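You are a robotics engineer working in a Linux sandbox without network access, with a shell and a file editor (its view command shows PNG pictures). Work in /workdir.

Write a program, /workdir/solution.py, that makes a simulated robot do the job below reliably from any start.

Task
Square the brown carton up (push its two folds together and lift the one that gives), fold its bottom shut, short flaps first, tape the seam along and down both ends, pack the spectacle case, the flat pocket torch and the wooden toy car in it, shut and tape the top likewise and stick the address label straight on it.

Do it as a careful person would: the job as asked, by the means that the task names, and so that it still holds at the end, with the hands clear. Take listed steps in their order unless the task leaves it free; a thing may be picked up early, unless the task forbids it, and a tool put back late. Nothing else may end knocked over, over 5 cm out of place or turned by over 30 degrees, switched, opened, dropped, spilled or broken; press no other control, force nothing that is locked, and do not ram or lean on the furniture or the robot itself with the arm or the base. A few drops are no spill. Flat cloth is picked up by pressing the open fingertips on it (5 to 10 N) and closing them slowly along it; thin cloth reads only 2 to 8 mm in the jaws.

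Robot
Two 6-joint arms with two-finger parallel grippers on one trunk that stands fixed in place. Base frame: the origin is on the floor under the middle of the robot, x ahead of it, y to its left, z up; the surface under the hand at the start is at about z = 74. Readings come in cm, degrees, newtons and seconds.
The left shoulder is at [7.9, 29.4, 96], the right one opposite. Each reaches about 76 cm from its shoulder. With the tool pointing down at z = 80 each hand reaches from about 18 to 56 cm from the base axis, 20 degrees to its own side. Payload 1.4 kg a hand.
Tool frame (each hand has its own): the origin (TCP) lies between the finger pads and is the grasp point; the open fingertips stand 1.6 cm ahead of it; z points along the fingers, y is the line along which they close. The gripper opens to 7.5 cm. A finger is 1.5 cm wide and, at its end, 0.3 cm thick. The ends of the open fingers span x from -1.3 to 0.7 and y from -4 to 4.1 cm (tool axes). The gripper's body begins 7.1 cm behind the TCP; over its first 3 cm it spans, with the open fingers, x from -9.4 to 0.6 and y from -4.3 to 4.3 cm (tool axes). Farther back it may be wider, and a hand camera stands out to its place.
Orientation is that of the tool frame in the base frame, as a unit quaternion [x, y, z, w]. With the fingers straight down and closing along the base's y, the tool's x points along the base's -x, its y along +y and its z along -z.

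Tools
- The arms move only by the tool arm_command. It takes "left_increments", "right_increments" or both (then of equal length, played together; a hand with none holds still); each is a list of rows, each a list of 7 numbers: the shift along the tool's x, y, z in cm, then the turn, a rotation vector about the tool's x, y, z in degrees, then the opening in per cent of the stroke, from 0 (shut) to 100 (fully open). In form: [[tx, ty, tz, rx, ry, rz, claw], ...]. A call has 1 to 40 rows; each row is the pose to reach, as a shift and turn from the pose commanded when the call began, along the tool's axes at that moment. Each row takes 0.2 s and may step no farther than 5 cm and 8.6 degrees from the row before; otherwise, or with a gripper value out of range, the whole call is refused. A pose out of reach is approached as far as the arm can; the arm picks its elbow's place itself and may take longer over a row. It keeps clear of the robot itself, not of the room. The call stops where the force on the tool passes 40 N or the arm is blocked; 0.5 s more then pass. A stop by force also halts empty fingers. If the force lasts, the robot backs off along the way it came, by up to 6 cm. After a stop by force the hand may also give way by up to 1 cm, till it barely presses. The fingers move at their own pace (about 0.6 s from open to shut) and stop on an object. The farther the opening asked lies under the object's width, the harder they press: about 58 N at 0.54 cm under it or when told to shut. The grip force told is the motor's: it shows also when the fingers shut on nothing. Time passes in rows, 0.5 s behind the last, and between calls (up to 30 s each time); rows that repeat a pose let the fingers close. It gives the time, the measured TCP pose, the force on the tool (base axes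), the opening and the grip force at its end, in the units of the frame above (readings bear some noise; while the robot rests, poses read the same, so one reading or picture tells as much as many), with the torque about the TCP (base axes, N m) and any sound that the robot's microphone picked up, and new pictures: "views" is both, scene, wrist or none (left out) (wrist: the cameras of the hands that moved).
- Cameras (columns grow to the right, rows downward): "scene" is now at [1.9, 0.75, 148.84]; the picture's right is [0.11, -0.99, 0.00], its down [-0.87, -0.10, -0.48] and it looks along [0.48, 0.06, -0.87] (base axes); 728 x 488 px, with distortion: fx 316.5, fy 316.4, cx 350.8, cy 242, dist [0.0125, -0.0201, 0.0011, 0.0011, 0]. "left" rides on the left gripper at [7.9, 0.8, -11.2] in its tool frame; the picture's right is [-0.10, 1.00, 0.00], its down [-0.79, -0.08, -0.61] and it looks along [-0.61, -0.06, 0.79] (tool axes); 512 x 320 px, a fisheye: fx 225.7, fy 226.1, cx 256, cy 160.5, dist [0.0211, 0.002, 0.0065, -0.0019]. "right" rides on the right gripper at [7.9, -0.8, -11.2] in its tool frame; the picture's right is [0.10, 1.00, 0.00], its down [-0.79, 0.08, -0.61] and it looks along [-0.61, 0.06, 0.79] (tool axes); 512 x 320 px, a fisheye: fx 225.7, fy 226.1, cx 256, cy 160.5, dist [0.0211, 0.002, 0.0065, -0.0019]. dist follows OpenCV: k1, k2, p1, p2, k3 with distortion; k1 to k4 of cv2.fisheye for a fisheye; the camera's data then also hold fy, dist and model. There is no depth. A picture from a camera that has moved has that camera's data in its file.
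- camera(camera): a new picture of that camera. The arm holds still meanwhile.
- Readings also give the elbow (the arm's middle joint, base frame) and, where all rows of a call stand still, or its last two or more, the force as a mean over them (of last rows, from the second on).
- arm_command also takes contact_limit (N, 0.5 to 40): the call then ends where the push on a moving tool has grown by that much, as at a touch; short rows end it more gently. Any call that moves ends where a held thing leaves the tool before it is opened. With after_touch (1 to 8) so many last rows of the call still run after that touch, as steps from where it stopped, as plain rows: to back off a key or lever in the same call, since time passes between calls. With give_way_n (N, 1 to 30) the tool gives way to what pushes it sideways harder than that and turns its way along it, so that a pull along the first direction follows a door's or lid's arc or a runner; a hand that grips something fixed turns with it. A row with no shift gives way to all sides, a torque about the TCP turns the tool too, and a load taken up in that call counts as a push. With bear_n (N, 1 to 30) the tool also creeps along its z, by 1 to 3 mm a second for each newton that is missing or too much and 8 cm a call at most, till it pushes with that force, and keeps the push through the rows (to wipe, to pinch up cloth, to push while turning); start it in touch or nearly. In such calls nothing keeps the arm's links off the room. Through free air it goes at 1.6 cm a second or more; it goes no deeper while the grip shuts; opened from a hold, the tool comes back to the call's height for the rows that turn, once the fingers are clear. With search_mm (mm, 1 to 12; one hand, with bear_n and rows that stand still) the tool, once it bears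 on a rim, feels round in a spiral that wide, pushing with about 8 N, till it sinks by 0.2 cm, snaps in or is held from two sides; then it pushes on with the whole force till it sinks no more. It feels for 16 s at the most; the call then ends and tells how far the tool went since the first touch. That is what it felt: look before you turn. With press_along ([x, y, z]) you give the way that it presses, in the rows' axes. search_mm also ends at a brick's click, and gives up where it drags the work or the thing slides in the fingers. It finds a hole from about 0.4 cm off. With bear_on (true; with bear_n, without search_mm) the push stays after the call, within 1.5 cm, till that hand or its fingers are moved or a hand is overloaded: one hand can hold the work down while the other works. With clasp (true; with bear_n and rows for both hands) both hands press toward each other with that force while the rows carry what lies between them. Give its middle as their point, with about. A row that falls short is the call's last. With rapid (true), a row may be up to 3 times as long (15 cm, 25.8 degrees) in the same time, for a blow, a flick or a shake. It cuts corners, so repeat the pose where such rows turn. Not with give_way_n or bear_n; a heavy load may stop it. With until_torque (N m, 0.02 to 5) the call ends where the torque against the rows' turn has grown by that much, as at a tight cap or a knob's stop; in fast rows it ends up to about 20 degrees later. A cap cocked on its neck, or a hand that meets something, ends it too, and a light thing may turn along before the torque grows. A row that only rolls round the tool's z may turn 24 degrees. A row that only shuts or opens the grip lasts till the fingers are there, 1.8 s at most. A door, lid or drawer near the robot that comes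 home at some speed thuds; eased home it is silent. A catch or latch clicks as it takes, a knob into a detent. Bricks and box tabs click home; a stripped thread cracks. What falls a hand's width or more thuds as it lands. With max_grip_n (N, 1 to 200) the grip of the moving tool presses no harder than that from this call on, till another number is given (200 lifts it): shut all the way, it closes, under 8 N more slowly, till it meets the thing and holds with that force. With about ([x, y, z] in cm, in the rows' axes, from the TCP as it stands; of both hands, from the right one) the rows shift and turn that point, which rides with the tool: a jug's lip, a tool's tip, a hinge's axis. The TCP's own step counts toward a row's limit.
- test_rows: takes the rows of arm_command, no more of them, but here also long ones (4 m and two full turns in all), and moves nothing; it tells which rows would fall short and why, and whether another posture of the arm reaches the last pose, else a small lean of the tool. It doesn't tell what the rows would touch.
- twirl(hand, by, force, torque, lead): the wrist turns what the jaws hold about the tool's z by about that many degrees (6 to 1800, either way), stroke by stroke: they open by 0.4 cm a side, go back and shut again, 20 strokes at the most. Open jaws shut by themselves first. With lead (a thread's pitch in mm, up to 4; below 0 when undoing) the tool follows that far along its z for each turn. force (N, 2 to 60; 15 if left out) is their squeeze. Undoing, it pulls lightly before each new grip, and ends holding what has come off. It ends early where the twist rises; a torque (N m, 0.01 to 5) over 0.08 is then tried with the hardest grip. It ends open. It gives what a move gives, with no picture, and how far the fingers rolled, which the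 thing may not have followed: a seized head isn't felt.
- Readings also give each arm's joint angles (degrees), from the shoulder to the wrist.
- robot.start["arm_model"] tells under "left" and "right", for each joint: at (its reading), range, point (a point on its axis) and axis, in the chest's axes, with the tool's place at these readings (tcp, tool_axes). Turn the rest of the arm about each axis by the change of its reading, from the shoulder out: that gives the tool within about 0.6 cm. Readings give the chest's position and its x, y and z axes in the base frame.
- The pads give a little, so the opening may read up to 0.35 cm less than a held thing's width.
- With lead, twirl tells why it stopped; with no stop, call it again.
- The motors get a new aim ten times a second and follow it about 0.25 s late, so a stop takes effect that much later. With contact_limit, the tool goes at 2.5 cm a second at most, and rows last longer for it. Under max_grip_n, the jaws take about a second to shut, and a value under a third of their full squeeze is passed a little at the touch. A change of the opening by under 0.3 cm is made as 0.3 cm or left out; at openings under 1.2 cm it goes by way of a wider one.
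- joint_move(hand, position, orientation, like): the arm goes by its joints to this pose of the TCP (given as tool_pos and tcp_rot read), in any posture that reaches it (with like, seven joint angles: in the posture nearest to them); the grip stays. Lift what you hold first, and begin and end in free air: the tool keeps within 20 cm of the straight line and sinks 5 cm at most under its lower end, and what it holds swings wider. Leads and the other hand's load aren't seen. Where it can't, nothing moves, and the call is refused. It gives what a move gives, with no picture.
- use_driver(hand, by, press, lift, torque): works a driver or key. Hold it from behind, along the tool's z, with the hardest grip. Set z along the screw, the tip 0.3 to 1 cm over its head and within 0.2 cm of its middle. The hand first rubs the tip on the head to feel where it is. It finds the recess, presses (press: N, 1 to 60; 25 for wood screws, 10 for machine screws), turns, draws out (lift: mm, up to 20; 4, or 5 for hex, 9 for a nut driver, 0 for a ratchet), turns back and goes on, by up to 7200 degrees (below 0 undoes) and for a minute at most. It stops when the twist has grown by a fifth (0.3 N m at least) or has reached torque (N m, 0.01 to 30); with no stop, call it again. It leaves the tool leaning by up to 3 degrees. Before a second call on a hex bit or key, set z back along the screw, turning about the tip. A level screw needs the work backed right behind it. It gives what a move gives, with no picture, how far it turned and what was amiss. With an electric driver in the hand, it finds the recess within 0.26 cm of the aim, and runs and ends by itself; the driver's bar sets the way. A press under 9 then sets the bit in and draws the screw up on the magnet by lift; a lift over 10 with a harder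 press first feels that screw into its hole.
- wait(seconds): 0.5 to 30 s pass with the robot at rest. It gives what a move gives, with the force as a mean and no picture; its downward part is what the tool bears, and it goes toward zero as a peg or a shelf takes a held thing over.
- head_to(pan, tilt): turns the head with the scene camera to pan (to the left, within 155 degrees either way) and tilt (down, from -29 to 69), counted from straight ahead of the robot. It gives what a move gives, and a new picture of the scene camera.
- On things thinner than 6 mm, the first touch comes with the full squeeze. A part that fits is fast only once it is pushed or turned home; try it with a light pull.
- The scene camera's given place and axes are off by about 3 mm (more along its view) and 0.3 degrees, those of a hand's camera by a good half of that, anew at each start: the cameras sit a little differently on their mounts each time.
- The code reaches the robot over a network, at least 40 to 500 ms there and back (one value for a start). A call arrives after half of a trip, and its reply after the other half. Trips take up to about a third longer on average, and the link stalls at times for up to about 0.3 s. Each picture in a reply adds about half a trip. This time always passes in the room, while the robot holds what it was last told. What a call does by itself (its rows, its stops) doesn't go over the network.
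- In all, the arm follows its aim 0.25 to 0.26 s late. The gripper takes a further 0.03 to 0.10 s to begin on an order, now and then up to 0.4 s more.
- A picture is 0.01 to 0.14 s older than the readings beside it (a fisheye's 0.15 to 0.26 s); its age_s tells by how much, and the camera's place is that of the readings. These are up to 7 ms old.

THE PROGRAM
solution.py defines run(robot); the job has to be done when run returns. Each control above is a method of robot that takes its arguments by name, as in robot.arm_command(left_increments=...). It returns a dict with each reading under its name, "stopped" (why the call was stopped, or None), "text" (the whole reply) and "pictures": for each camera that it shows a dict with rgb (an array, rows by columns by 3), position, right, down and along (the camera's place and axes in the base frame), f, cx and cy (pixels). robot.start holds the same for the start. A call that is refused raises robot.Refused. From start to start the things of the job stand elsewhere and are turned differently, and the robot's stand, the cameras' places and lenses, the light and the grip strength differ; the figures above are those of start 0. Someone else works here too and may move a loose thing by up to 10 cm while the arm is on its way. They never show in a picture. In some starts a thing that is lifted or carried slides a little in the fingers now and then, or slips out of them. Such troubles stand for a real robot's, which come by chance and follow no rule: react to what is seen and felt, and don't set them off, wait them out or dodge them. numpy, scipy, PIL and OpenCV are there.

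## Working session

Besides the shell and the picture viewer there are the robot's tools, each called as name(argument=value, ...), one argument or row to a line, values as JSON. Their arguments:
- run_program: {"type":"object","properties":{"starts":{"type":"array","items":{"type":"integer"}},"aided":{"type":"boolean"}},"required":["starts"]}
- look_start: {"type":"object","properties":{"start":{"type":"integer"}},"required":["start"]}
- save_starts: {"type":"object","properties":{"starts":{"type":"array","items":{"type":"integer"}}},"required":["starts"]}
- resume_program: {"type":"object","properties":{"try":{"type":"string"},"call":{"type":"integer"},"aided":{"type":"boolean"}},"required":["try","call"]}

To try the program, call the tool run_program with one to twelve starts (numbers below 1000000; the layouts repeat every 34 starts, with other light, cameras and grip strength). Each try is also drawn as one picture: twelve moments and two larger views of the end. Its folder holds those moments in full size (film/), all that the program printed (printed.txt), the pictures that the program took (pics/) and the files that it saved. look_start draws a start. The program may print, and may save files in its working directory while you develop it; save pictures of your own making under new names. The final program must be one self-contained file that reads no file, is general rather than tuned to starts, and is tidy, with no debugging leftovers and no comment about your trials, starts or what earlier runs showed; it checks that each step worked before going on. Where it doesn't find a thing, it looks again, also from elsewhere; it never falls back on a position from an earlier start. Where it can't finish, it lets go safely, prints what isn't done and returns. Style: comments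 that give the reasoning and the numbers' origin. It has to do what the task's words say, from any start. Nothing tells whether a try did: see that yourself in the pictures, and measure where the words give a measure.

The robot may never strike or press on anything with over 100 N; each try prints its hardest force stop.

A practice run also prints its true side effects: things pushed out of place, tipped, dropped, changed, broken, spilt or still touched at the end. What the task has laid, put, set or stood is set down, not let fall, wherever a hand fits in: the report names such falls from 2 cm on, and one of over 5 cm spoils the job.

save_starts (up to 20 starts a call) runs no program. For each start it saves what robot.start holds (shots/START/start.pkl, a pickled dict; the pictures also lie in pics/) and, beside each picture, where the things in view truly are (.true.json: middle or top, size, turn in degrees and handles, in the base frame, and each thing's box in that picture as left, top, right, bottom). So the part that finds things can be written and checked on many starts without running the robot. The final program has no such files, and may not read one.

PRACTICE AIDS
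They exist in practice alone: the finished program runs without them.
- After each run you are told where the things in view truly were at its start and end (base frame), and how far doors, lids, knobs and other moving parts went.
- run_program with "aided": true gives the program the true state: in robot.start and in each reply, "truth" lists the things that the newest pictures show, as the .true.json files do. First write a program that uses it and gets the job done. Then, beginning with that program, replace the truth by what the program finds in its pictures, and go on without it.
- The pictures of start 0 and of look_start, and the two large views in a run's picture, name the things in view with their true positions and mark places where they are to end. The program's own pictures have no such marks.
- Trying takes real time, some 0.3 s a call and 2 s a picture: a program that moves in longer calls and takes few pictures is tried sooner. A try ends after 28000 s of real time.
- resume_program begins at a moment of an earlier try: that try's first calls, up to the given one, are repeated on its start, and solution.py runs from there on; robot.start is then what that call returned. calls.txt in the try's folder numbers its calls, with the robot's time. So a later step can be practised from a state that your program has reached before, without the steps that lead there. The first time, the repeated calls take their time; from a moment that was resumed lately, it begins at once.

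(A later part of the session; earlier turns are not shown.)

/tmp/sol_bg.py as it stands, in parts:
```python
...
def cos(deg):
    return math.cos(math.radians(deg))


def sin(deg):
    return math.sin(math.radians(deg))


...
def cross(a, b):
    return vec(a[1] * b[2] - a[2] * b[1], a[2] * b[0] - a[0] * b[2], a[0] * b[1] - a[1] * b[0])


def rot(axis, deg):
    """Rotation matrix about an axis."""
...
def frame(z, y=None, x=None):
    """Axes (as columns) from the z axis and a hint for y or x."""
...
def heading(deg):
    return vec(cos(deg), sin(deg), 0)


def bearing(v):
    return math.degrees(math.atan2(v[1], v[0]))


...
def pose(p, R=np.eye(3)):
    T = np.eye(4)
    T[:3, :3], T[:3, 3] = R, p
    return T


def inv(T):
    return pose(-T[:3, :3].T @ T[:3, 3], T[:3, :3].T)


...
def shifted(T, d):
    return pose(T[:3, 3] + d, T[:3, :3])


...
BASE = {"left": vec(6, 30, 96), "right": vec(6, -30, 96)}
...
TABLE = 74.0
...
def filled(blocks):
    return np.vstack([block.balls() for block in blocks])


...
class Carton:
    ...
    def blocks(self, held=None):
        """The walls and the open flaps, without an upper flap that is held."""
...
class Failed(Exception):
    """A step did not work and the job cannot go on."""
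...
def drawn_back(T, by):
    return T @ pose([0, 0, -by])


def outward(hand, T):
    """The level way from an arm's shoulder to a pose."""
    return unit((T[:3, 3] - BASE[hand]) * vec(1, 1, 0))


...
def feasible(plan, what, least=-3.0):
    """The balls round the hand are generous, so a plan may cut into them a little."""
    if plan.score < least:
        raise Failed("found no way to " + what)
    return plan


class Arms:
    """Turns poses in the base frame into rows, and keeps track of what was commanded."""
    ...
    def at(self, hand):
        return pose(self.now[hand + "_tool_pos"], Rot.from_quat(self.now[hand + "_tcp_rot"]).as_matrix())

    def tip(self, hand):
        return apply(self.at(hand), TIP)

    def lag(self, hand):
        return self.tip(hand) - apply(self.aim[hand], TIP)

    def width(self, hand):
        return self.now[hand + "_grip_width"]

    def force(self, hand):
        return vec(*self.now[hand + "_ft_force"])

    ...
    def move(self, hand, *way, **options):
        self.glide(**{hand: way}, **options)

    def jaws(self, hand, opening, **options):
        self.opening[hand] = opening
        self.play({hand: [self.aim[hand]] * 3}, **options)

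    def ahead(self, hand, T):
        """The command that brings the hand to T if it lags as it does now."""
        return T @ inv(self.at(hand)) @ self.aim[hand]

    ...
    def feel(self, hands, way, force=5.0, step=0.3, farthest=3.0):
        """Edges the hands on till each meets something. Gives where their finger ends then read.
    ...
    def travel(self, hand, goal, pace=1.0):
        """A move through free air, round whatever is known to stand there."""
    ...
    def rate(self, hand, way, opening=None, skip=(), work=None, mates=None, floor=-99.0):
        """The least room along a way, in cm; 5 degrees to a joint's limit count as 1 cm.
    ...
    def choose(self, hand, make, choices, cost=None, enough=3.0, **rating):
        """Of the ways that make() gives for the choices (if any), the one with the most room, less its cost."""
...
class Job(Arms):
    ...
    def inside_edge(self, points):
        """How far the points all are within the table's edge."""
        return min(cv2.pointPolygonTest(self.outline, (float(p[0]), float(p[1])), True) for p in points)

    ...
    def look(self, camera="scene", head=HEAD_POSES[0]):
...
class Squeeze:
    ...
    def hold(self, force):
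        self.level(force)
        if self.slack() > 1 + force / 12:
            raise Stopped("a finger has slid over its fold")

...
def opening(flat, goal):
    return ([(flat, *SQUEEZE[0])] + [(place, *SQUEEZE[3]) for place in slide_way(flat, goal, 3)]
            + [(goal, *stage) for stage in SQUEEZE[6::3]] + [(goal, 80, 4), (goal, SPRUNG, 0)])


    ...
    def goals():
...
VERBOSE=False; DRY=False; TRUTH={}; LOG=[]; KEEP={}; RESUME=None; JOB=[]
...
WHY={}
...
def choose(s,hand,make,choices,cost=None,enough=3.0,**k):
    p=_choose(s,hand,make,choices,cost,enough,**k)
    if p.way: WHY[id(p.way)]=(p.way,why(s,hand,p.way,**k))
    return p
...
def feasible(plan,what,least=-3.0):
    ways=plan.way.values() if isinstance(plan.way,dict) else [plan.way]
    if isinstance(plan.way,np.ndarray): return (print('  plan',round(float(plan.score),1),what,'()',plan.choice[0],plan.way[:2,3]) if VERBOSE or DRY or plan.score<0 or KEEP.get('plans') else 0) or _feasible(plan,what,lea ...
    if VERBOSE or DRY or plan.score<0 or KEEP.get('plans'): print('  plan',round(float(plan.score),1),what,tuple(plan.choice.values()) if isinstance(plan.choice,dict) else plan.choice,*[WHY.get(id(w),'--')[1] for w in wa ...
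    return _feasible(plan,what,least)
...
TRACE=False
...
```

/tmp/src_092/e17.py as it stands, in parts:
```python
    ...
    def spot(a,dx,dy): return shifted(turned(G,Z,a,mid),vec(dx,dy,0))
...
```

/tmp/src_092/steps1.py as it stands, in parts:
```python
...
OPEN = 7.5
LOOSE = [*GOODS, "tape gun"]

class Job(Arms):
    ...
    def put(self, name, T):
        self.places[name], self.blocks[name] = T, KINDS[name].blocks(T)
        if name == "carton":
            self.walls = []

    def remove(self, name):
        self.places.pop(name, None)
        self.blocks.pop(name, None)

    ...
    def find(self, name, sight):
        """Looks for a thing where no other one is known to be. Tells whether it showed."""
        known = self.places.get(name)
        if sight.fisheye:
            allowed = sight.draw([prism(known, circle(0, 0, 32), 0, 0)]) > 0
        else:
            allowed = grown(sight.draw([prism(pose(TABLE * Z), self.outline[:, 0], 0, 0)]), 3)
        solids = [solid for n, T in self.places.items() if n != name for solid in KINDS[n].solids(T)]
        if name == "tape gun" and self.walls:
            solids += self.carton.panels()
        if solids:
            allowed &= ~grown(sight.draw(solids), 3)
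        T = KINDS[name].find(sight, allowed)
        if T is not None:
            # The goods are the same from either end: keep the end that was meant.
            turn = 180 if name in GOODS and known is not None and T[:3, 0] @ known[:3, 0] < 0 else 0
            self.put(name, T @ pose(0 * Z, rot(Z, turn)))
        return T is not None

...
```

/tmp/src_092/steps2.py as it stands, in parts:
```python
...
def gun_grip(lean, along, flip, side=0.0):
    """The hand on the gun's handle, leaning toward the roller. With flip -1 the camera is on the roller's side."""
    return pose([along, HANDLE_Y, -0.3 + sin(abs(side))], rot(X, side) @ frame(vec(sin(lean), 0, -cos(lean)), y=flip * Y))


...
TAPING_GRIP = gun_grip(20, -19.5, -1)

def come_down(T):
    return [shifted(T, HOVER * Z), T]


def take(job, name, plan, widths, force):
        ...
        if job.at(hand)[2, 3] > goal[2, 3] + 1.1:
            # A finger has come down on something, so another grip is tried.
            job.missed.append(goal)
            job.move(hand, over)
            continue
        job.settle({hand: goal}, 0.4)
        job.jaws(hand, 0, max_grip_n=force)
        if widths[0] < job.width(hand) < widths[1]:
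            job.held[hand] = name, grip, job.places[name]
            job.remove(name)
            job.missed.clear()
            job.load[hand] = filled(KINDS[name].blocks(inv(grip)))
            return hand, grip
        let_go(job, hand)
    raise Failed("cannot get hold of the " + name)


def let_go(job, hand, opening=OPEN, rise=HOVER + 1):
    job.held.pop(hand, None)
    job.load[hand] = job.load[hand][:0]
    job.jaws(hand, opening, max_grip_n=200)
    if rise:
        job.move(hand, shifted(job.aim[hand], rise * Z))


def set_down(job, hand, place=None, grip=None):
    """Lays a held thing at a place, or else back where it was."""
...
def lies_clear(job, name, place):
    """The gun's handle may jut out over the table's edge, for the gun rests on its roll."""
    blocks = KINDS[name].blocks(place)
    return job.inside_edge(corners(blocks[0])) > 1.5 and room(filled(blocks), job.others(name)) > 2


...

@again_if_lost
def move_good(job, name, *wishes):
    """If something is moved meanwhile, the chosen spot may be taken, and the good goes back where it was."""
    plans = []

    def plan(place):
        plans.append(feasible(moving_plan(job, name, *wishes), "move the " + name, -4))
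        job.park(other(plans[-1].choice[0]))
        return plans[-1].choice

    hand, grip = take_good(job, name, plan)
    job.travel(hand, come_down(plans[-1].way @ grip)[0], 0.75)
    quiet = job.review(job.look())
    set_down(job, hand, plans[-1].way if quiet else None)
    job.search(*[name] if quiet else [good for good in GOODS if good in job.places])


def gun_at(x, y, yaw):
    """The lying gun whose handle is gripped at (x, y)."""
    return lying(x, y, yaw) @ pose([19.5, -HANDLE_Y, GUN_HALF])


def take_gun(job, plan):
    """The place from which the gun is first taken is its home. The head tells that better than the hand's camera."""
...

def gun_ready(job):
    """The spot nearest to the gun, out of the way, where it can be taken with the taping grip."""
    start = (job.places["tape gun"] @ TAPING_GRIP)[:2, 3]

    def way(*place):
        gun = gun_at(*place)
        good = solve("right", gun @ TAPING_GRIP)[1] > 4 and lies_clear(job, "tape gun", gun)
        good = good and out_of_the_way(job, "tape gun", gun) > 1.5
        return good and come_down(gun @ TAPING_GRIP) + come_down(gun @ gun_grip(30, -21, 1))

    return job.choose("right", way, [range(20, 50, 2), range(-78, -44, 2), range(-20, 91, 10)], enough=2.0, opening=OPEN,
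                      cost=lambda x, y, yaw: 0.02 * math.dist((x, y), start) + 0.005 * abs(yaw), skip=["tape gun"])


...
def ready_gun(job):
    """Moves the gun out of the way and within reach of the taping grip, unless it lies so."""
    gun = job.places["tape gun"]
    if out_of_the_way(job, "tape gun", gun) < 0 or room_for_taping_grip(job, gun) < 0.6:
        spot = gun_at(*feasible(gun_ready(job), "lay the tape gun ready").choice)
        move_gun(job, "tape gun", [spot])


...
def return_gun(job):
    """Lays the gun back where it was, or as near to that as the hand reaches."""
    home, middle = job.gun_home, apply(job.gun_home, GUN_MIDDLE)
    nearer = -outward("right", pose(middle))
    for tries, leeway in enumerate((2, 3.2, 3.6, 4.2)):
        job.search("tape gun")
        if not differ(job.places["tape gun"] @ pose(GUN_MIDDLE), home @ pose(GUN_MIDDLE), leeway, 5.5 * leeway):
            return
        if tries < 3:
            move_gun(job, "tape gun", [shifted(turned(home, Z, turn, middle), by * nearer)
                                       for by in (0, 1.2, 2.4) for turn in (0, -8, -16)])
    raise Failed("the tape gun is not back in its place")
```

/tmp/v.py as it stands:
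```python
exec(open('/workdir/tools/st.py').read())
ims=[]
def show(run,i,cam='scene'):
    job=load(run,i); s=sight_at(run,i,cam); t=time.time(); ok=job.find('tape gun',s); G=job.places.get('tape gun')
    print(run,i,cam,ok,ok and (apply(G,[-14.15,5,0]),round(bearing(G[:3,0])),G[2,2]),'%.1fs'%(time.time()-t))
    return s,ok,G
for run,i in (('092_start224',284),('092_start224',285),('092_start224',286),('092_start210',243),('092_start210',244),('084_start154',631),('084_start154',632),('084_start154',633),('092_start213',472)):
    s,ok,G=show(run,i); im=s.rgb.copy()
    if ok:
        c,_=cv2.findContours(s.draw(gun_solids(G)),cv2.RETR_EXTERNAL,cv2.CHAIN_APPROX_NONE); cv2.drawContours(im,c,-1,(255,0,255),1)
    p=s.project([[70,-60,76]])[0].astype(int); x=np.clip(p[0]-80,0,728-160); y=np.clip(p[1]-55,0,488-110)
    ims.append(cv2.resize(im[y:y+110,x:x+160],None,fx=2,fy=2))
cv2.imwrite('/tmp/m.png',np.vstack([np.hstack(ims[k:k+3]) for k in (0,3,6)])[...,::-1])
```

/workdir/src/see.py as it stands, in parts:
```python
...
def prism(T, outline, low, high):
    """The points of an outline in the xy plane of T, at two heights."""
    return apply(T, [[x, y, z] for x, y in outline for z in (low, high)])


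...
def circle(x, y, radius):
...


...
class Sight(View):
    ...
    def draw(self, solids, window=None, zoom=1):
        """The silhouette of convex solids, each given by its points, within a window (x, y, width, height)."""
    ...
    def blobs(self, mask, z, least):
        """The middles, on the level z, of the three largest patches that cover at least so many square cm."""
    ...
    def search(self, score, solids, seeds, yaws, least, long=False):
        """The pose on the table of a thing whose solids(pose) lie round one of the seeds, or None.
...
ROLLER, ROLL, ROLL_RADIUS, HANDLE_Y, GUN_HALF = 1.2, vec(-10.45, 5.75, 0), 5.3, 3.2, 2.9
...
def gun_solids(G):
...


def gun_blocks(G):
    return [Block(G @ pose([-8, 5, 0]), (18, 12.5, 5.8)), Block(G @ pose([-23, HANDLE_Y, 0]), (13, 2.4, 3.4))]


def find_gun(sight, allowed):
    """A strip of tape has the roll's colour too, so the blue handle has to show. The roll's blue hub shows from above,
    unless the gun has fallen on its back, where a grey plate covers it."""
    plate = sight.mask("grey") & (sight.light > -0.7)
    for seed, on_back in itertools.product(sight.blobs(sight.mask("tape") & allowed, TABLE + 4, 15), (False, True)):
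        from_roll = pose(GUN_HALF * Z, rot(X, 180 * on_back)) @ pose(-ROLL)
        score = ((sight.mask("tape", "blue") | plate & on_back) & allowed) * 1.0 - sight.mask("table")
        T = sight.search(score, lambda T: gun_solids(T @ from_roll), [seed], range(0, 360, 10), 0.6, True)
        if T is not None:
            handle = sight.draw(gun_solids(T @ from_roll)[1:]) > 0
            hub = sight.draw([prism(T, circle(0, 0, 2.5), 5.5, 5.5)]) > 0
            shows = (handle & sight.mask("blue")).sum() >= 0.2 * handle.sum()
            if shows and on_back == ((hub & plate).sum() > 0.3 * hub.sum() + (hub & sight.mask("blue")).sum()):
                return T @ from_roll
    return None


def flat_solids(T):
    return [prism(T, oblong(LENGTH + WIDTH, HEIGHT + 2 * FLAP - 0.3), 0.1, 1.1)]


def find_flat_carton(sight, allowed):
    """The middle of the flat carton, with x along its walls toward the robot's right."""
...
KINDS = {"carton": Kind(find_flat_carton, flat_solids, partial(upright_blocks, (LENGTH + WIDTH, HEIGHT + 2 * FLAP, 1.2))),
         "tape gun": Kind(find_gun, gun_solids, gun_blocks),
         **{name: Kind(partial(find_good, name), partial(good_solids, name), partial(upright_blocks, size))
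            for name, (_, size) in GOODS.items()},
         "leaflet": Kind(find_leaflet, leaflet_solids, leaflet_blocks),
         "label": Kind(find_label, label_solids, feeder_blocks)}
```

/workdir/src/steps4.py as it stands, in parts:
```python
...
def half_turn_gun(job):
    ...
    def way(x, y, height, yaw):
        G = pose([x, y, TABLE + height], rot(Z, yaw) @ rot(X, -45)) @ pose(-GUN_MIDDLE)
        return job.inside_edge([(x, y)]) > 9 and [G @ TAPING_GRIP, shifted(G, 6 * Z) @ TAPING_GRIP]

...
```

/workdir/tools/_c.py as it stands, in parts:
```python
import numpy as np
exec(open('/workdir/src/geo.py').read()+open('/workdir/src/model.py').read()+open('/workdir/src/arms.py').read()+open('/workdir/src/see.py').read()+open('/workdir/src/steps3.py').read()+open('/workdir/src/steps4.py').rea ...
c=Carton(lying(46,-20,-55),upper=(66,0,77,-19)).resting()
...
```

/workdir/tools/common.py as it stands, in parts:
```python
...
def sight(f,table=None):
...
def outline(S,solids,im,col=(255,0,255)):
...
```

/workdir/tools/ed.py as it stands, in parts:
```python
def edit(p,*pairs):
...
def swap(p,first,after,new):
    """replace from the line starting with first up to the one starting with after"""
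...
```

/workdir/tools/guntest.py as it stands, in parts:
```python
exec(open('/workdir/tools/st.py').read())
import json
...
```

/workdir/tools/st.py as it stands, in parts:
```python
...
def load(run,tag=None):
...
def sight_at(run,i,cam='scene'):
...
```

View /tmp/m.png

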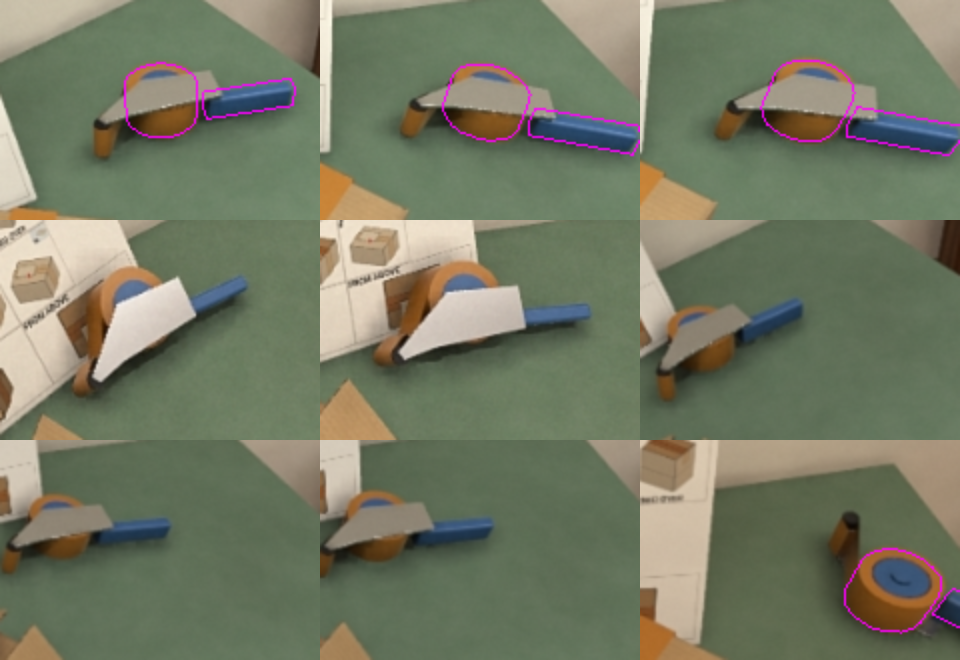

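```bash
cd /workdir && cat > /tmp/p1.py <<'E'
exec(open('/workdir/tools/ed.py').read())
swap('see.py','def find_gun(sight, allowed):','def flat_solids(T):','''def find_gun(sight, allowed):
    """A strip of tape has the roll's colour too, so the blue handle has to show. A gun that has fallen may lie on its
    back, where a grey plate covers most of the roll and of its blue hub."""
    blue, plate = sight.mask("blue") & allowed, sight.mask("grey") & (sight.light > -0.7)
    own = sight.mask("tape") & allowed | blue
    ways = [(pose(GUN_HALF * Z - ROLL), own, sight.blobs(own & ~blue, TABLE + 4, 15), 0.6),
            (pose(GUN_HALF * Z, rot(X, 180)) @ pose([23, -HANDLE_Y, 0]), own | plate & allowed, sight.blobs(blue, TABLE + 2, 15), 0.45)]
    for from_seed, mask, seeds, least in ways:
        for seed in seeds:
            T = sight.search(mask * 1.0 - sight.mask("table"), lambda T: gun_solids(T @ from_seed), [seed], range(0, 360, 10), least, True)
            if T is None:
                continue
            G = T @ from_seed
            handle = sight.draw(gun_solids(G)[1:]) > 0
            hub = sight.draw([prism(shifted(G, 2.6 * Z), circle(*ROLL[:2], 2.5), 0, 0)]) > 0
            covered = hub.any() and plate[hub].mean() > max(0.3, blue[hub].mean() - 0.2)
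            if blue[handle].sum() >= 0.2 * handle.sum() and covered == on_back(G):
                return G
    return None


''')
edit('see.py','def gun_blocks(G):','''def on_back(G):
    return G[2, 2] < 0


def gun_blocks(G):''')
E
python3 /tmp/p1.py && ./build e40 > /dev/null && ./py /tmp/v.py | cut -c1-220
```

```text
092_start224 284 scene True (array([ 69. , -63.9,  76.9]), 63, np.float64(-1.0)) 0.2s
092_start224 285 scene True (array([ 68.8, -63.8,  76.9]), 63, np.float64(-1.0)) 0.2s
092_start224 286 scene True (array([ 68.8, -63.9,  76.9]), 62, np.float64(-1.0)) 0.2s
092_start210 243 scene False False 0.1s
092_start210 244 scene False False 0.1s
084_start154 631 scene True (array([ 77.7, -48.8,  76.9]), 85, np.float64(-1.0)) 0.2s
084_start154 632 scene True (array([ 77.7, -48.7,  76.9]), 86, np.float64(-1.0)) 0.1s
084_start154 633 scene True (array([ 77.4, -48.6,  76.9]), 85, np.float64(-1.0)) 0.2s
092_start213 472 scene True (array([ 57.3, -70.9,  76.9]), 37, np.float64(1.0)) 0.1s
```

View /tmp/m.png

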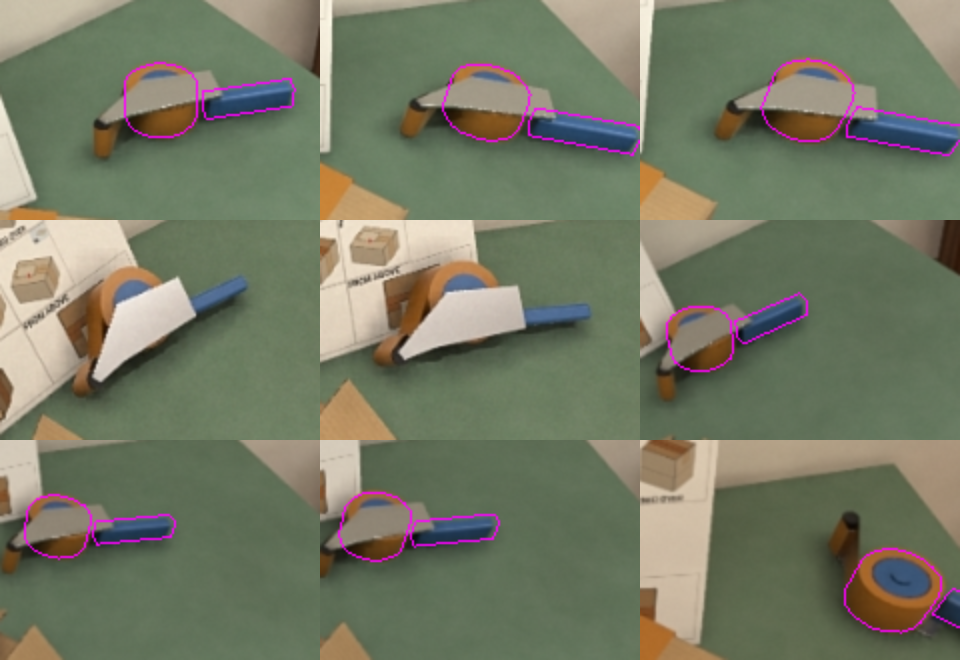

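```bash
cd /workdir && cat > /tmp/p1.py <<'E'
exec(open('/workdir/tools/ed.py').read())
edit('steps1.py','''        T = KINDS[name].find(sight, allowed)
        if T is not None:
''','''        T = KINDS[name].find(sight, allowed)
        if T is not None and on_back(T) and self.gun_home is None:
            # The gun has not been lifted yet, so that is the blue torch beside something pale.
            return False
        if T is not None:
''')
edit('steps2.py','''@again_if_lost
def move_gun(job, name, goals):
    """Lays the gun at the first of the goals that the hand reaches well, with a grip that suits both places.

    Where the handle lies across the arm's reach, the hand has to lean sideways; the jaws then turn the gun with them.
    """
    plans = []

    def plan(place):
        def way(i, lean, along, flip, first, last):
            return come_down(place @ gun_grip(lean, along, flip, first)) + come_down(goals[i] @ gun_grip(lean, along, flip, last))

        def cost(i, lean, along, flip, first, last):
            return 0.1 * i + 0.01 * abs(lean - 20) - 0.15 * (along + 21) + 0.06 * (abs(first) + abs(last))

        choices = [range(len(goals)), range(-10, 51, 10), (-21, -24, -26), (1, -1), (0, -9, 9, -18, 18, -28), (0, -8, 8)]
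        plans.append(feasible(job.choose("right", way, choices, cost, enough=1.5, opening=OPEN, skip=[name]), "move the tape gun"))
        return gun_grip(*plans[-1].choice[1:5])

    take_gun(job, plan)
    i, lean, along, flip, _, last = plans[-1].choice
    set_down(job, "right", goals[i], gun_grip(lean, along, flip, last))
''','''def top_grip(gun, *grip):
    return TURNED_OVER @ gun_grip(*grip) if on_back(gun) else gun_grip(*grip)


def gun_plan(job, gun, goals):
    """The first of the goals that the hand reaches well, and a grip from above that suits both places.

    Where the handle lies across the arm's reach, the hand has to lean sideways; the jaws then turn the gun with them.
    """
    def way(i, lean, along, flip, first, last):
        lying_alike = on_back(gun) == on_back(goals[i])
        return lying_alike and [T for G, side in ((gun, first), (goals[i], last))
                                for T in come_down(G @ top_grip(G, lean, along, flip, side))]

    def cost(i, lean, along, flip, first, last):
        return 0.1 * i + 0.01 * abs(lean - 20) - 0.15 * (along + 21) + 0.06 * (abs(first) + abs(last))

    choices = [range(len(goals)), range(-10, 51, 10), (-21, -24, -26), (1, -1), (0, -9, 9, -18, 18, -28), (0, -8, 8)]
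    return job.choose("right", way, choices, cost, enough=1.5, opening=OPEN, skip=["tape gun"])


@again_if_lost
def move_gun(job, name, goals):
    plans = []

    def plan(gun):
        plans.append(feasible(gun_plan(job, gun, goals), "move the tape gun"))
        return top_grip(gun, *plans[-1].choice[1:5])

    take_gun(job, plan)
    i, lean, along, flip, _, last = plans[-1].choice
    set_down(job, "right", goals[i], top_grip(goals[i], lean, along, flip, last))


def scoop_plan(job, gun):
    """The hand comes from the robot's side, with one finger along the table and under the handle, which is 1.3 cm over it.
    Gives its poses above, before and at the handle."""
    def way(along, pitch, skew):
        handle = gun @ pose([along, HANDLE_Y, 0])
        across = cross(Z, gun[:3, 0])
        level = rot(Z, skew) @ across * np.sign(across @ outward("right", handle))
        T = pose(handle[:3, 3] + 0.7 * Z + level, frame(level * cos(pitch) - Z * sin(pitch), x=gun[:3, 0]))
        return [shifted(T, 3 * Z - 6 * level), shifted(T, -6 * level), T]

    return job.choose("right", way, [(-22, -24, -26), (25, 21, 29), range(-36, 37, 12)], enough=1.5, opening=SCOOPING,
                      cost=lambda along, pitch, skew: 0.15 * (-22 - along) + 0.05 * abs(pitch - 25) + 0.025 * abs(skew),
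                      skip=["tape gun"], work=[gun_blocks(gun)[:1]] * 3)


def scooping_spots(job, over):
    """Free spots where the hand can take the gun both from above and from the side, the best first."""
    found = []
    for reach, azimuth, turn in itertools.product((44, 48), range(-55, -14, 8), (-120, -90, -60, 60, 90, 120)):
        gun = gun_at(*(BASE["right"] + reach * heading(azimuth))[:2], azimuth + turn) @ (TURNED_OVER if over else np.eye(4))
        if lies_clear(job, "tape gun", gun):
            above = max(job.rate("right", come_down(gun @ top_grip(gun, lean, -21, flip)), OPEN, ["tape gun"], floor=-3)
                        for lean in (0, 15, 30) for flip in (1, -1))
            if above > -0.5:
                found.append((min(above, scoop_plan(job, gun).score), gun))
    return [gun for score, gun in sorted(found, key=lambda spot: -spot[0]) if score > -1]


def scoop_gun(job):
    """A hand that takes the handle from the side reaches 20 cm farther than from above, and can turn the gun over."""
    gun = job.places["tape gun"]
    above, before, goal = feasible(scoop_plan(job, gun), "get under the tape gun's handle").way
    # Seen from the hand, the roll is on the same side of the handle in the end.
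    far_side = gun[:3, 1] @ goal[:3, 2] > 0
    ways = [(spot, scoop_plan(job, spot).way) for spot in scooping_spots(job, False)]
    ways = [(spot, way) for spot, way in ways if (spot[:3, 1] @ way[2][:3, 2] > 0) == far_side]
    if not ways:
        raise Failed("found no place for the tape gun")
    job.opening["right"] = SCOOPING
    job.travel("right", above)
    job.move("right", job.ahead("right", shifted(before, 1.5 * Z)), step=1)
    job.feel(["right"], -Z, 4, 0.5, 4.5)
    job.move("right", shifted(job.aim["right"], goal[:3, 3] - before[:3, 3]), step=1)
    job.jaws("right", 0, max_grip_n=200)
    if TRACE: print("   scooped", len(LOG) - 1, job.width("right"))
    if job.width("right") > 2:
        spot, (above, before, goal) = ways[0]
        job.remove("tape gun")
        job.load["right"] = filled(gun_blocks(inv(job.at("right")) @ gun))
        with contextlib.suppress(Slipped):
            job.move("right", shifted(job.at("right"), 7 * Z - 3 * outward("right", gun)), step=1.2)
            job.travel("right", shifted(goal, 12 * Z), 0.6)
            job.move("right", shifted(goal, 1.5 * Z), step=1)
        job.put("tape gun", spot)
    let_go(job, "right", SCOOPING + 1, 0)
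    job.move("right", shifted(drawn_back(job.aim["right"], 7), -1.5 * Z), step=1.2)
    job.search("tape gun")


def retrieve_gun(job):
    """A gun that has slipped out may lie on its back, or too far off to be taken from above."""
    for _ in range(5):
        gun = job.places["tape gun"]
        at_hand = gun_plan(job, gun, [gun_at(35, -60, 20) @ (TURNED_OVER if on_back(gun) else np.eye(4))]).score > -3
        if at_hand and not on_back(gun):
            return
        if at_hand and scoop_plan(job, gun).score < 0:
            move_gun(job, "tape gun", scooping_spots(job, True)[:8])
            job.search("tape gun")
        else:
            scoop_gun(job)
    raise Failed("cannot get the tape gun back")
''')
edit('steps2.py','''def come_down(T):''','''TURNED_OVER = pose([0, 2 * HANDLE_Y, 0], rot(X, 180))  # about the handle
SCOOPING = 5.6  # 1.8 cm more than the handle measures aslant


def come_down(T):''')
E
python3 /tmp/p1.py && ./build e40 > /dev/null && cat > /tmp/v.py <<'E'
exec(open('/workdir/tools/st.py').read())
for run,i in (('092_start224',285),('084_start154',632),('092_start213',472)):
    job=load(run,i); s=sight_at(run,i); job.find('tape gun',s); G=job.places['tape gun']; t=time.time()
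    p=scoop_plan(job,G); print(run,round(p.score,1),p.choice,WHY[id(p.way)][1],'edge',job.outline[:,0].max(0),job.outline[:,0].min(0))
    for over in (False,True):
        sp=scooping_spots(job,over); print('  ',over,len(sp),'%.1fs'%(time.time()-t))
        for g in sp[:12]:
            p=scoop_plan(job,g); print('      ',(g@TAPING_GRIP)[:2,3],round(bearing(g[:3,0])),round(p.score,1),p.choice,WHY[id(p.way)][1],g[:3,1]@p.way[2][:3,2]>0)
E
./py /tmp/v.py | cut -c1-220
```

```text
092_start224 1.5 (-22, 25, 0) r table@2=1.9 edge [98.  54.8] [ 26.7 -86. ]
   False 28 0.6s
       [ 36.  -62.2] 73 1.5 (-22, 25, 0) r table@1=1.9 False
       [ 40.2 -57.7] 81 1.5 (-22, 25, 0) r table@1=1.9 False
       [ 33.5 -69.3] 35 1.5 (-22, 25, 0) r own@1=1.8 False
       [ 43.3 -60.2] 21 1.5 (-22, 25, 0) r table@1=1.9 False
       [ 47.1 -54.7] -121 1.5 (-22, 25, 0) r table@1=1.9 True
       [ 47.1 -54.7] 29 1.5 (-22, 25, 0) r table@1=1.9 False
       [ 50.2 -48.8] -83 1.5 (-22, 25, 0) r table@2=1.9 True
       [ 43.7 -52.7] -121 1.3 (-22, 29, 0) r q3=-77@1=2.0 True
       [ 38.7 -65.1] 43 1.3 (-22, 29, 0) r own@1=1.5 False
       [ 43.3 -60.2] 81 1.5 (-22, 25, 0) r table@1=1.9 False
       [ 38.7 -65.1] 73 1.5 (-22, 25, 0) r table@1=1.9 False
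       [ 38.7 -65.1] 13 1.3 (-22, 29, 0) r q5=110@0=1.5 False
   True 33 1.2s
       [ 31.2 -66. ] 65 1.5 (-22, 25, 0) r table@1=1.9 True
       [ 36.  -62.2] 73 1.5 (-22, 25, 0) r table@1=1.9 True
       [ 40.2 -57.7] 81 1.5 (-22, 25, 0) r table@1=1.9 True
       [ 33.5 -69.3] 35 1.5 (-22, 25, 0) r own@1=1.8 True
       [ 43.3 -60.2] 21 1.5 (-22, 25, 0) r table@1=1.9 True
       [ 47.1 -54.7] -121 1.5 (-22, 25, 0) r table@1=1.9 False
       [ 47.1 -54.7] 29 1.5 (-22, 25, 0) r table@1=1.9 True
       [ 50.2 -48.8] -83 1.5 (-22, 25, 0) r table@2=1.9 False
       [ 50.2 -48.8] 67 1.5 (-22, 25, 0) r own@1=1.6 True
       [ 38.7 -65.1] 43 1.3 (-22, 29, 0) r own@1=1.5 True
       [ 33.5 -69.3] 65 1.5 (-22, 25, 0) r table@1=1.9 True
       [ 38.7 -65.1] 73 1.5 (-22, 25, 0) r table@1=1.9 True
084_start154 -1.8 (-22, 21, -24) r work0/ball40@2=-1.0 edge [103.1  45.6] [ 31.9 -94.5]
   False 23 0.4s
       [ 43.3 -60.2] 21 1.5 (-22, 25, 0) r table@1=1.9 False
       [ 47.1 -54.7] 29 1.5 (-22, 25, 0) r table@1=1.9 False
       [ 50.2 -48.8] -83 1.5 (-22, 25, 0) r table@2=1.9 True
       [ 38.7 -65.1] 43 1.3 (-22, 29, 0) r own@1=1.5 False
       [ 43.3 -60.2] 81 1.5 (-22, 25, 0) r table@1=1.9 False
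       [ 47.1 -54.7] 89 1.5 (-22, 25, 0) r table@1=1.9 False
       [ 38.7 -65.1] 13 1.3 (-22, 29, 0) r q5=110@0=1.5 False
       [ 47.1 -54.7] -91 1.3 (-22, 29, 0) r q5=-110@0=1.5 True
       [ 50.2 -48.8] -113 1.2 (-22, 25, 12) r q3=-80@1=1.5 True
       [ 43.7 -52.7] 29 1.1 (-22, 29, 0) r q5=111@0=1.3 False
       [ 47.1 -54.7] 59 1.1 (-22, 29, 0) r own@1=1.3 False
       [ 43.3 -60.2] 51 1.0 (-22, 29, 12) r table@1=1.7 False
   True 27 0.8s
       [ 40.2 -57.7] 81 1.5 (-22, 25, 0) r table@1=1.9 True
       [ 43.3 -60.2] 21 1.5 (-22, 25, 0) r table@1=1.9 True
       [ 47.1 -54.7] 29 1.5 (-22, 25, 0) r table@1=1.9 True
       [ 50.2 -48.8] -83 1.5 (-22, 25, 0) r table@2=1.9 False
       [ 50.2 -48.8] 67 1.5 (-22, 25, 0) r own@1=1.6 True
       [ 38.7 -65.1] 43 1.3 (-22, 29, 0) r own@1=1.5 True
       [ 38.7 -65.1] 73 1.5 (-22, 25, 0) r table@1=1.9 True
       [ 43.3 -60.2] 81 1.5 (-22, 25, 0) r table@1=1.9 True
       [ 38.7 -65.1] 13 1.3 (-22, 29, 0) r q5=110@0=1.5 True
       [ 47.1 -54.7] -91 1.3 (-22, 29, 0) r q5=-110@0=1.5 False
       [ 43.7 -52.7] 29 1.1 (-22, 29, 0) r q5=111@0=1.3 True
       [ 47.1 -54.7] 59 1.1 (-22, 29, 0) r own@1=1.3 True
092_start213 1.5 (-22, 25, 0) r table@1=1.9 edge [88.  55.7] [ 17.3 -85. ]
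   False 31 0.6s
       [ 31.2 -66. ] 65 1.5 (-22, 25, 0) r table@1=1.9 False
       [ 36.  -62.2] 73 1.5 (-22, 25, 0) r table@1=1.9 False
       [ 40.2 -57.7] 81 1.5 (-22, 25, 0) r table@1=1.9 False
       [ 33.5 -69.3] 35 1.5 (-22, 25, 0) r own@1=1.8 False
       [ 43.3 -60.2] -129 1.5 (-22, 25, 0) r table@1=1.9 True
       [ 43.3 -60.2] 21 1.5 (-22, 25, 0) r table@1=1.9 False
       [ 47.1 -54.7] -121 1.5 (-22, 25, 0) r table@1=1.9 True
       [ 50.2 -48.8] -83 1.5 (-22, 25, 0) r table@2=1.9 True
       [ 40.2 -57.7] -129 1.3 (-22, 29, 0) r q3=-77@1=2.0 True
       [ 43.7 -52.7] -121 1.3 (-22, 29, 0) r q3=-77@1=2.0 True
       [ 38.7 -65.1] 43 1.3 (-22, 29, 0) r own@1=1.5 False
       [ 33.5 -69.3] 65 1.5 (-22, 25, 0) r table@1=1.9 False
   True 32 1.3s
       [ 31.2 -66. ] 65 1.5 (-22, 25, 0) r table@1=1.9 True
       [ 36.  -62.2] 73 1.5 (-22, 25, 0) r table@1=1.9 True
       [ 40.2 -57.7] 81 1.5 (-22, 25, 0) r table@1=1.9 True
       [ 33.5 -69.3] 35 1.5 (-22, 25, 0) r own@1=1.8 True
       [ 43.3 -60.2] -129 1.5 (-22, 25, 0) r table@1=1.9 False
       [ 43.3 -60.2] 21 1.5 (-22, 25, 0) r table@1=1.9 True
       [ 47.1 -54.7] -121 1.5 (-22, 25, 0) r table@1=1.9 False
       [ 50.2 -48.8] -83 1.5 (-22, 25, 0) r table@2=1.9 False
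       [ 43.7 -52.7] -121 1.3 (-22, 29, 0) r q3=-77@1=2.0 False
       [ 38.7 -65.1] 43 1.3 (-22, 29, 0) r own@1=1.5 True
       [ 33.5 -69.3] 65 1.5 (-22, 25, 0) r table@1=1.9 True
       [ 38.7 -65.1] 73 1.5 (-22, 25, 0) r table@1=1.9 True
```

```bash
cd /workdir && cat > /tmp/p1.py <<'E'
exec(open('/workdir/tools/ed.py').read())
swap('steps2.py','def scooping_spots(job, over):','def gun_ready(job):','''def from_above(job, gun, sides=(0,)):
    """The room for the best grip from above."""
    return job.choose("right", lambda *grip: come_down(gun @ top_grip(gun, *grip)), [range(0, 51, 10), (-21, -26), (1, -1), sides],
                      enough=1.5, opening=OPEN, skip=["tape gun"]).score


def scooping_spots(job, lie=np.eye(4)):
    """Free spots where the hand can take the gun both from above and from the side, the best first, with the latter way."""
    spots = [gun_at(*(BASE["right"] + reach * heading(azimuth))[:2], azimuth + turn) @ lie
             for reach in (44, 48) for azimuth in range(-55, -14, 8) for turn in (-120, -90, -60, 60, 90, 120)]
    plans = [(gun, scoop_plan(job, gun)) for gun in spots if lies_clear(job, "tape gun", gun) and from_above(job, gun) > 0]
    return [(gun, plan.way) for gun, plan in sorted(plans, key=lambda entry: -entry[1].score) if plan.score > -1]


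def scoop_gun(job):
    """A hand that takes the handle from the side reaches 20 cm farther than from above, and can turn the gun over."""
    def roll_beyond(gun, way):
        return gun[:3, 1] @ way[2][:3, 2] > 0

    gun = job.places["tape gun"]
    above, before, goal = way = feasible(scoop_plan(job, gun), "get under the tape gun's handle").way
    spots = [spot for spot in scooping_spots(job) if roll_beyond(*spot) == roll_beyond(gun, way)]
    if not spots:
        raise Failed("found no place for the tape gun")
    job.opening["right"] = SCOOPING
    job.travel("right", above)
    job.move("right", job.ahead("right", shifted(before, 1.5 * Z)), step=1)
    job.feel(["right"], -Z, 4, 0.5, 4.5)
    job.move("right", shifted(job.aim["right"], goal[:3, 3] - before[:3, 3]), step=1)
    job.jaws("right", 0, max_grip_n=200)
    if TRACE: print("   scooped", len(LOG) - 1, job.width("right"))
    if job.width("right") > 2:
        hold(job, "right", "tape gun", inv(gun) @ goal)
        gun, (above, before, goal) = spots[0]
        with contextlib.suppress(Slipped):
            job.move("right", shifted(job.at("right"), 7 * Z - 3 * outward("right", job.at("right"))), step=1.2)
            job.travel("right", shifted(goal, 10 * Z), 0.6)
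            job.move("right", shifted(goal, 1.5 * Z), step=1)
        job.put("tape gun", gun)
    let_go(job, "right", SCOOPING + 1, 0)
    job.move("right", shifted(drawn_back(job.aim["right"], 7), -1.5 * Z), step=1.2)


def retrieve_gun(job):
    """A gun that has slipped out may lie on its back, or too far off to be taken from above."""
    for _ in range(6):
        gun = job.places["tape gun"]
        near = from_above(job, gun, (0, -9, 9, -18, 18, -28)) > -2
        if job.gun_home is None or near and not on_back(gun):
            return
        if near and scoop_plan(job, gun).score < 0:
            move_gun(job, "tape gun", [spot for spot, _ in scooping_spots(job, TURNED_OVER)[:8]])
        else:
            scoop_gun(job)
        job.search("tape gun")
    raise Failed("cannot get the tape gun back")


''')
edit('steps2.py','''            job.held[hand] = name, grip, job.places[name]
            job.remove(name)
            job.missed.clear()
            job.load[hand] = filled(KINDS[name].blocks(inv(grip)))
            return hand, grip
''','''            hold(job, hand, name, grip)
            return hand, grip
''','''def let_go(job, hand,''','''def hold(job, hand, name, grip):
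    job.held[hand] = name, grip, job.places[name]
    job.load[hand] = filled(KINDS[name].blocks(inv(grip)))
    job.remove(name)
    job.missed.clear()


def let_go(job, hand,''','''    """Moves the gun out of the way and within reach of the taping grip, unless it lies so."""
''','''    """Moves the gun out of the way and within reach of the taping grip, unless it lies so."""
    retrieve_gun(job)
''','''        if tries < 3:
''','''        if tries < 3:
            retrieve_gun(job)
''')
edit('steps4.py','job.inside_edge([(x, y)]) > 9 and','job.inside_edge([(x, y)]) > 13 and')
E
python3 /tmp/p1.py && grep -n "hold(" src/steps*.py | head -20; cat > src/e53.py <<'E'
def main(job):
    global TRACE,VERBOSE; TRACE=1; KEEP['plans']=1
    _s=Arms.play
    def play(s,*a,**k):
        try: return _s(s,*a,**k)
        finally:
            if sys._getframe(3).f_code.co_name in('scoop_gun',) or sys._getframe(2).f_code.co_name=='scoop_gun':
                s.look(head=(-40,55)); g=TRUTH['blue tape gun']; print('  #%d'%(len(LOG)-1),s.tip('right'),s.lag('right'),s.force('right').round(),s.width('right'),'gun',g['handles'],g['yaw'],g['tilt'])
    Arms.play=play
    job.search('tape gun'); ready_gun(job); job.search('tape gun'); print(TRUTH['blue tape gun'])
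E
./build e53 092_start224 286
```

```text
src/steps2.py:63:            hold(job, hand, name, grip)
src/steps2.py:69:def hold(job, hand, name, grip):
src/steps2.py:284:        hold(job, "right", "tape gun", inv(gun) @ goal)
src/steps3.py:142:    def hold(self, force):
src/steps3.py:152:            self.hold(force)
src/steps3.py:194:        squeeze.hold(share * stages[0][1])
src/steps4.py:466:def shift_hold(job, seam, lean):
src/steps4.py:525:    shift_hold(job, seam, lean)resume try 092_start224 call 286 (logidx 286)
```

resume_program(
  try="092_start224",
  call=286,
  aided=true,
)

```text
start 224: the program ran to its end; ended at 750 s after 28 calls; force stops 0; side effects: none; picture: runs/093_start224/film.png
truly, at the start (base frame, cm): brown carton middle [47.2, -10.7, 74.2], turned -68.0 degrees; spectacle case middle [44.3, 32.7, 75.7], turned 171.0 degrees; brown carton inside top [43.0, -12.4, 82.3], turned -68.0 degrees; flat pocket torch middle [54.4, 11.1, 75.5], turned 143.0 degrees; wooden toy car middle [40.5, 12.3, 75.9], turned 93.0 degrees; address label middle [67.2, 21.6, 81.5], turned -82.0 degrees; brown carton left bottom flap middle [37.9, -11.2, 74.8], turned to 0.0 degrees (shut 90.0, open 0.0); brown carton front bottom flap middle [38.7, -14.2, 74.2], turned to 0.0 degrees (shut 90.0, open 0.0); brown carton left wall middle [46.0, -7.9, 74.8], turned to 2.0 degrees (shut 90.0, open 0.0); brown carton back bottom flap middle [44.8, -29.0, 75.1], turned to 0.0 degrees (shut 90.0, open 0.0); brown carton back wall middle [53.3, -25.5, 75.1], turned to 178.0 degrees (shut 90.0, open 0.0); brown carton left top flap middle [54.1, -4.6, 74.8], turned to 0.0 degrees (shut 90.0, open 0.0); brown carton front top flap middle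 [55.6, -7.2, 74.2], turned to 0.0 degrees (shut 90.0, open 0.0); brown carton back top flap middle [61.7, -22.0, 75.1], turned to 0.0 degrees (shut 90.0, open 0.0)
truly, at the end (base frame, cm): brown carton middle [37.6, -25.2, 87.1], turned -47.0 degrees; spectacle case middle [44.3, 32.7, 75.7], turned 171.0 degrees; flat pocket torch middle [54.4, 11.1, 75.5], turned 143.0 degrees; wooden toy car middle [40.5, 12.3, 75.9], turned 93.0 degrees; address label middle [67.2, 21.6, 81.5], turned -82.0 degrees; brown carton front bottom flap middle [40.6, -22.4, 92.2], turned to 90.2 degrees (shut 90.0, open 0.0)
truly, parts that move: brown carton left bottom flap turns from 90 (shut) to 0 (open) degrees: 0 at the start, -1.9 to 96.4 on the way, 90 at the end; brown carton front bottom flap turns from 90 (shut) to 0 (open) degrees: 0 at the start, -35.8 to 90.3 on the way, 90.2 at the end; brown carton left wall turns from 90 (shut) to 0 (open) degrees: 2 at the start, 2 to 129.7 on the way, 89.8 at the end; brown carton back bottom flap turns from 90 (shut) to 0 (open) degrees: 0 at the start, -12.9 to 90.3 on the way, 90.3 at the end; brown carton back wall turns from 90 (shut) to 0 (open) degrees: 178 at the start, 50.3 to 178 on the way, 90.2 at the end; brown carton left top flap turns from 90 (shut) to 0 (open) degrees: 0 at the start, -0.9 to 0 on the way, -0.9 at the end; brown carton front top flap turns from 90 (shut) to 0 (open) degrees: 0 at the start, -1.6 to 3.1 on the way, 0.8 at the end; brown carton back top flap turns from 90 (shut) to 0 (open) degrees: 0 at the start, -0.2 to 3.9 on the way, 0.8 at the end
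```

```bash
cd /workdir && cut -c1-200 runs/093_start224/printed.txt | head -60
```

```text
  plan 1.5 get under the tape gun's handle (-22, 25, 0) r table@2=1.9
  #3 [ 60.1 -68.6  80. ] [-0.2 -0.   0.1] [-1.  2.  2.] 5.59 gun [[63.1, -71.3, 76.1]] 67.0 174
  #5 [ 60.5 -68.7  78.5] [-0.1 -0.   0.2] [-1.  0.  0.] 5.59 gun [[63.1, -71.2, 76.1]] 67.0 174
  #7 [ 60.5 -68.7  78.4] [ 0.  -0.   0.5] [-3.  2.  3.] 5.59 gun [[63.0, -71.2, 76.1]] 67.0 174
  #9 [ 60.7 -68.8  78.3] [ 0.2 -0.1  1. ] [-4.  2.  5.] 5.55 gun [[63.1, -71.3, 76.1]] 66.0 176
  #11 [ 66.1 -71.8  78.5] [ 0.3 -0.4  1.1] [-5.  3.  5.] 5.55 gun [[64.2, -71.8, 76.9]] 72.0 180
  #13 [ 65.9 -71.7  77.9] [ 0.1 -0.3  0.5] [-3.  2.  0.] 4.0 gun [[64.4, -71.7, 76.8]] 72.0 179
   scooped 13 4.0
  #15 [ 62.8 -69.9  82.7] [-0.6  0.2 -2.1] [ 3. -3. -7.] 3.4 gun [[60.9, -69.1, 81.8]] 53.0 152
  #18 [ 50.2 -52.7  84.9] [-0.5  0.9 -2. ] [ 0. -0. -2.] 3.4 gun [[49.5, -50.3, 84.9]] -109.0 37
  #20 [ 51.1 -54.1  80.3] [ 0.4 -0.5  1.9] [-3.  2.  5.] 3.4 gun [[50.8, -51.5, 80.2]] -109.0 28
  #22 [ 50.6 -53.7  78.5] [-0.1 -0.1  0.1] [-0.  1.  0.] 6.59 gun [[49.3, -50.7, 77.3]] -110.0 2
  #24 [ 45.3 -50.2  79.6] [ 0.1  0.1 -0.3] [ 1. -0. -2.] 6.59 gun [[48.8, -50.5, 76.9]] -108.0 0
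{'name': 'blue tape gun', 'centre': [47.5, -59.9, 76.9], 'size': [30.7, 12.5, 5.8], 'yaw': -108.0, 'tilt': 0, 'foot_top_z': [74.0, 79.8], 'handles': [[48.8, -50.5, 76.9]]}
                                                                                                                                                                                                        
```

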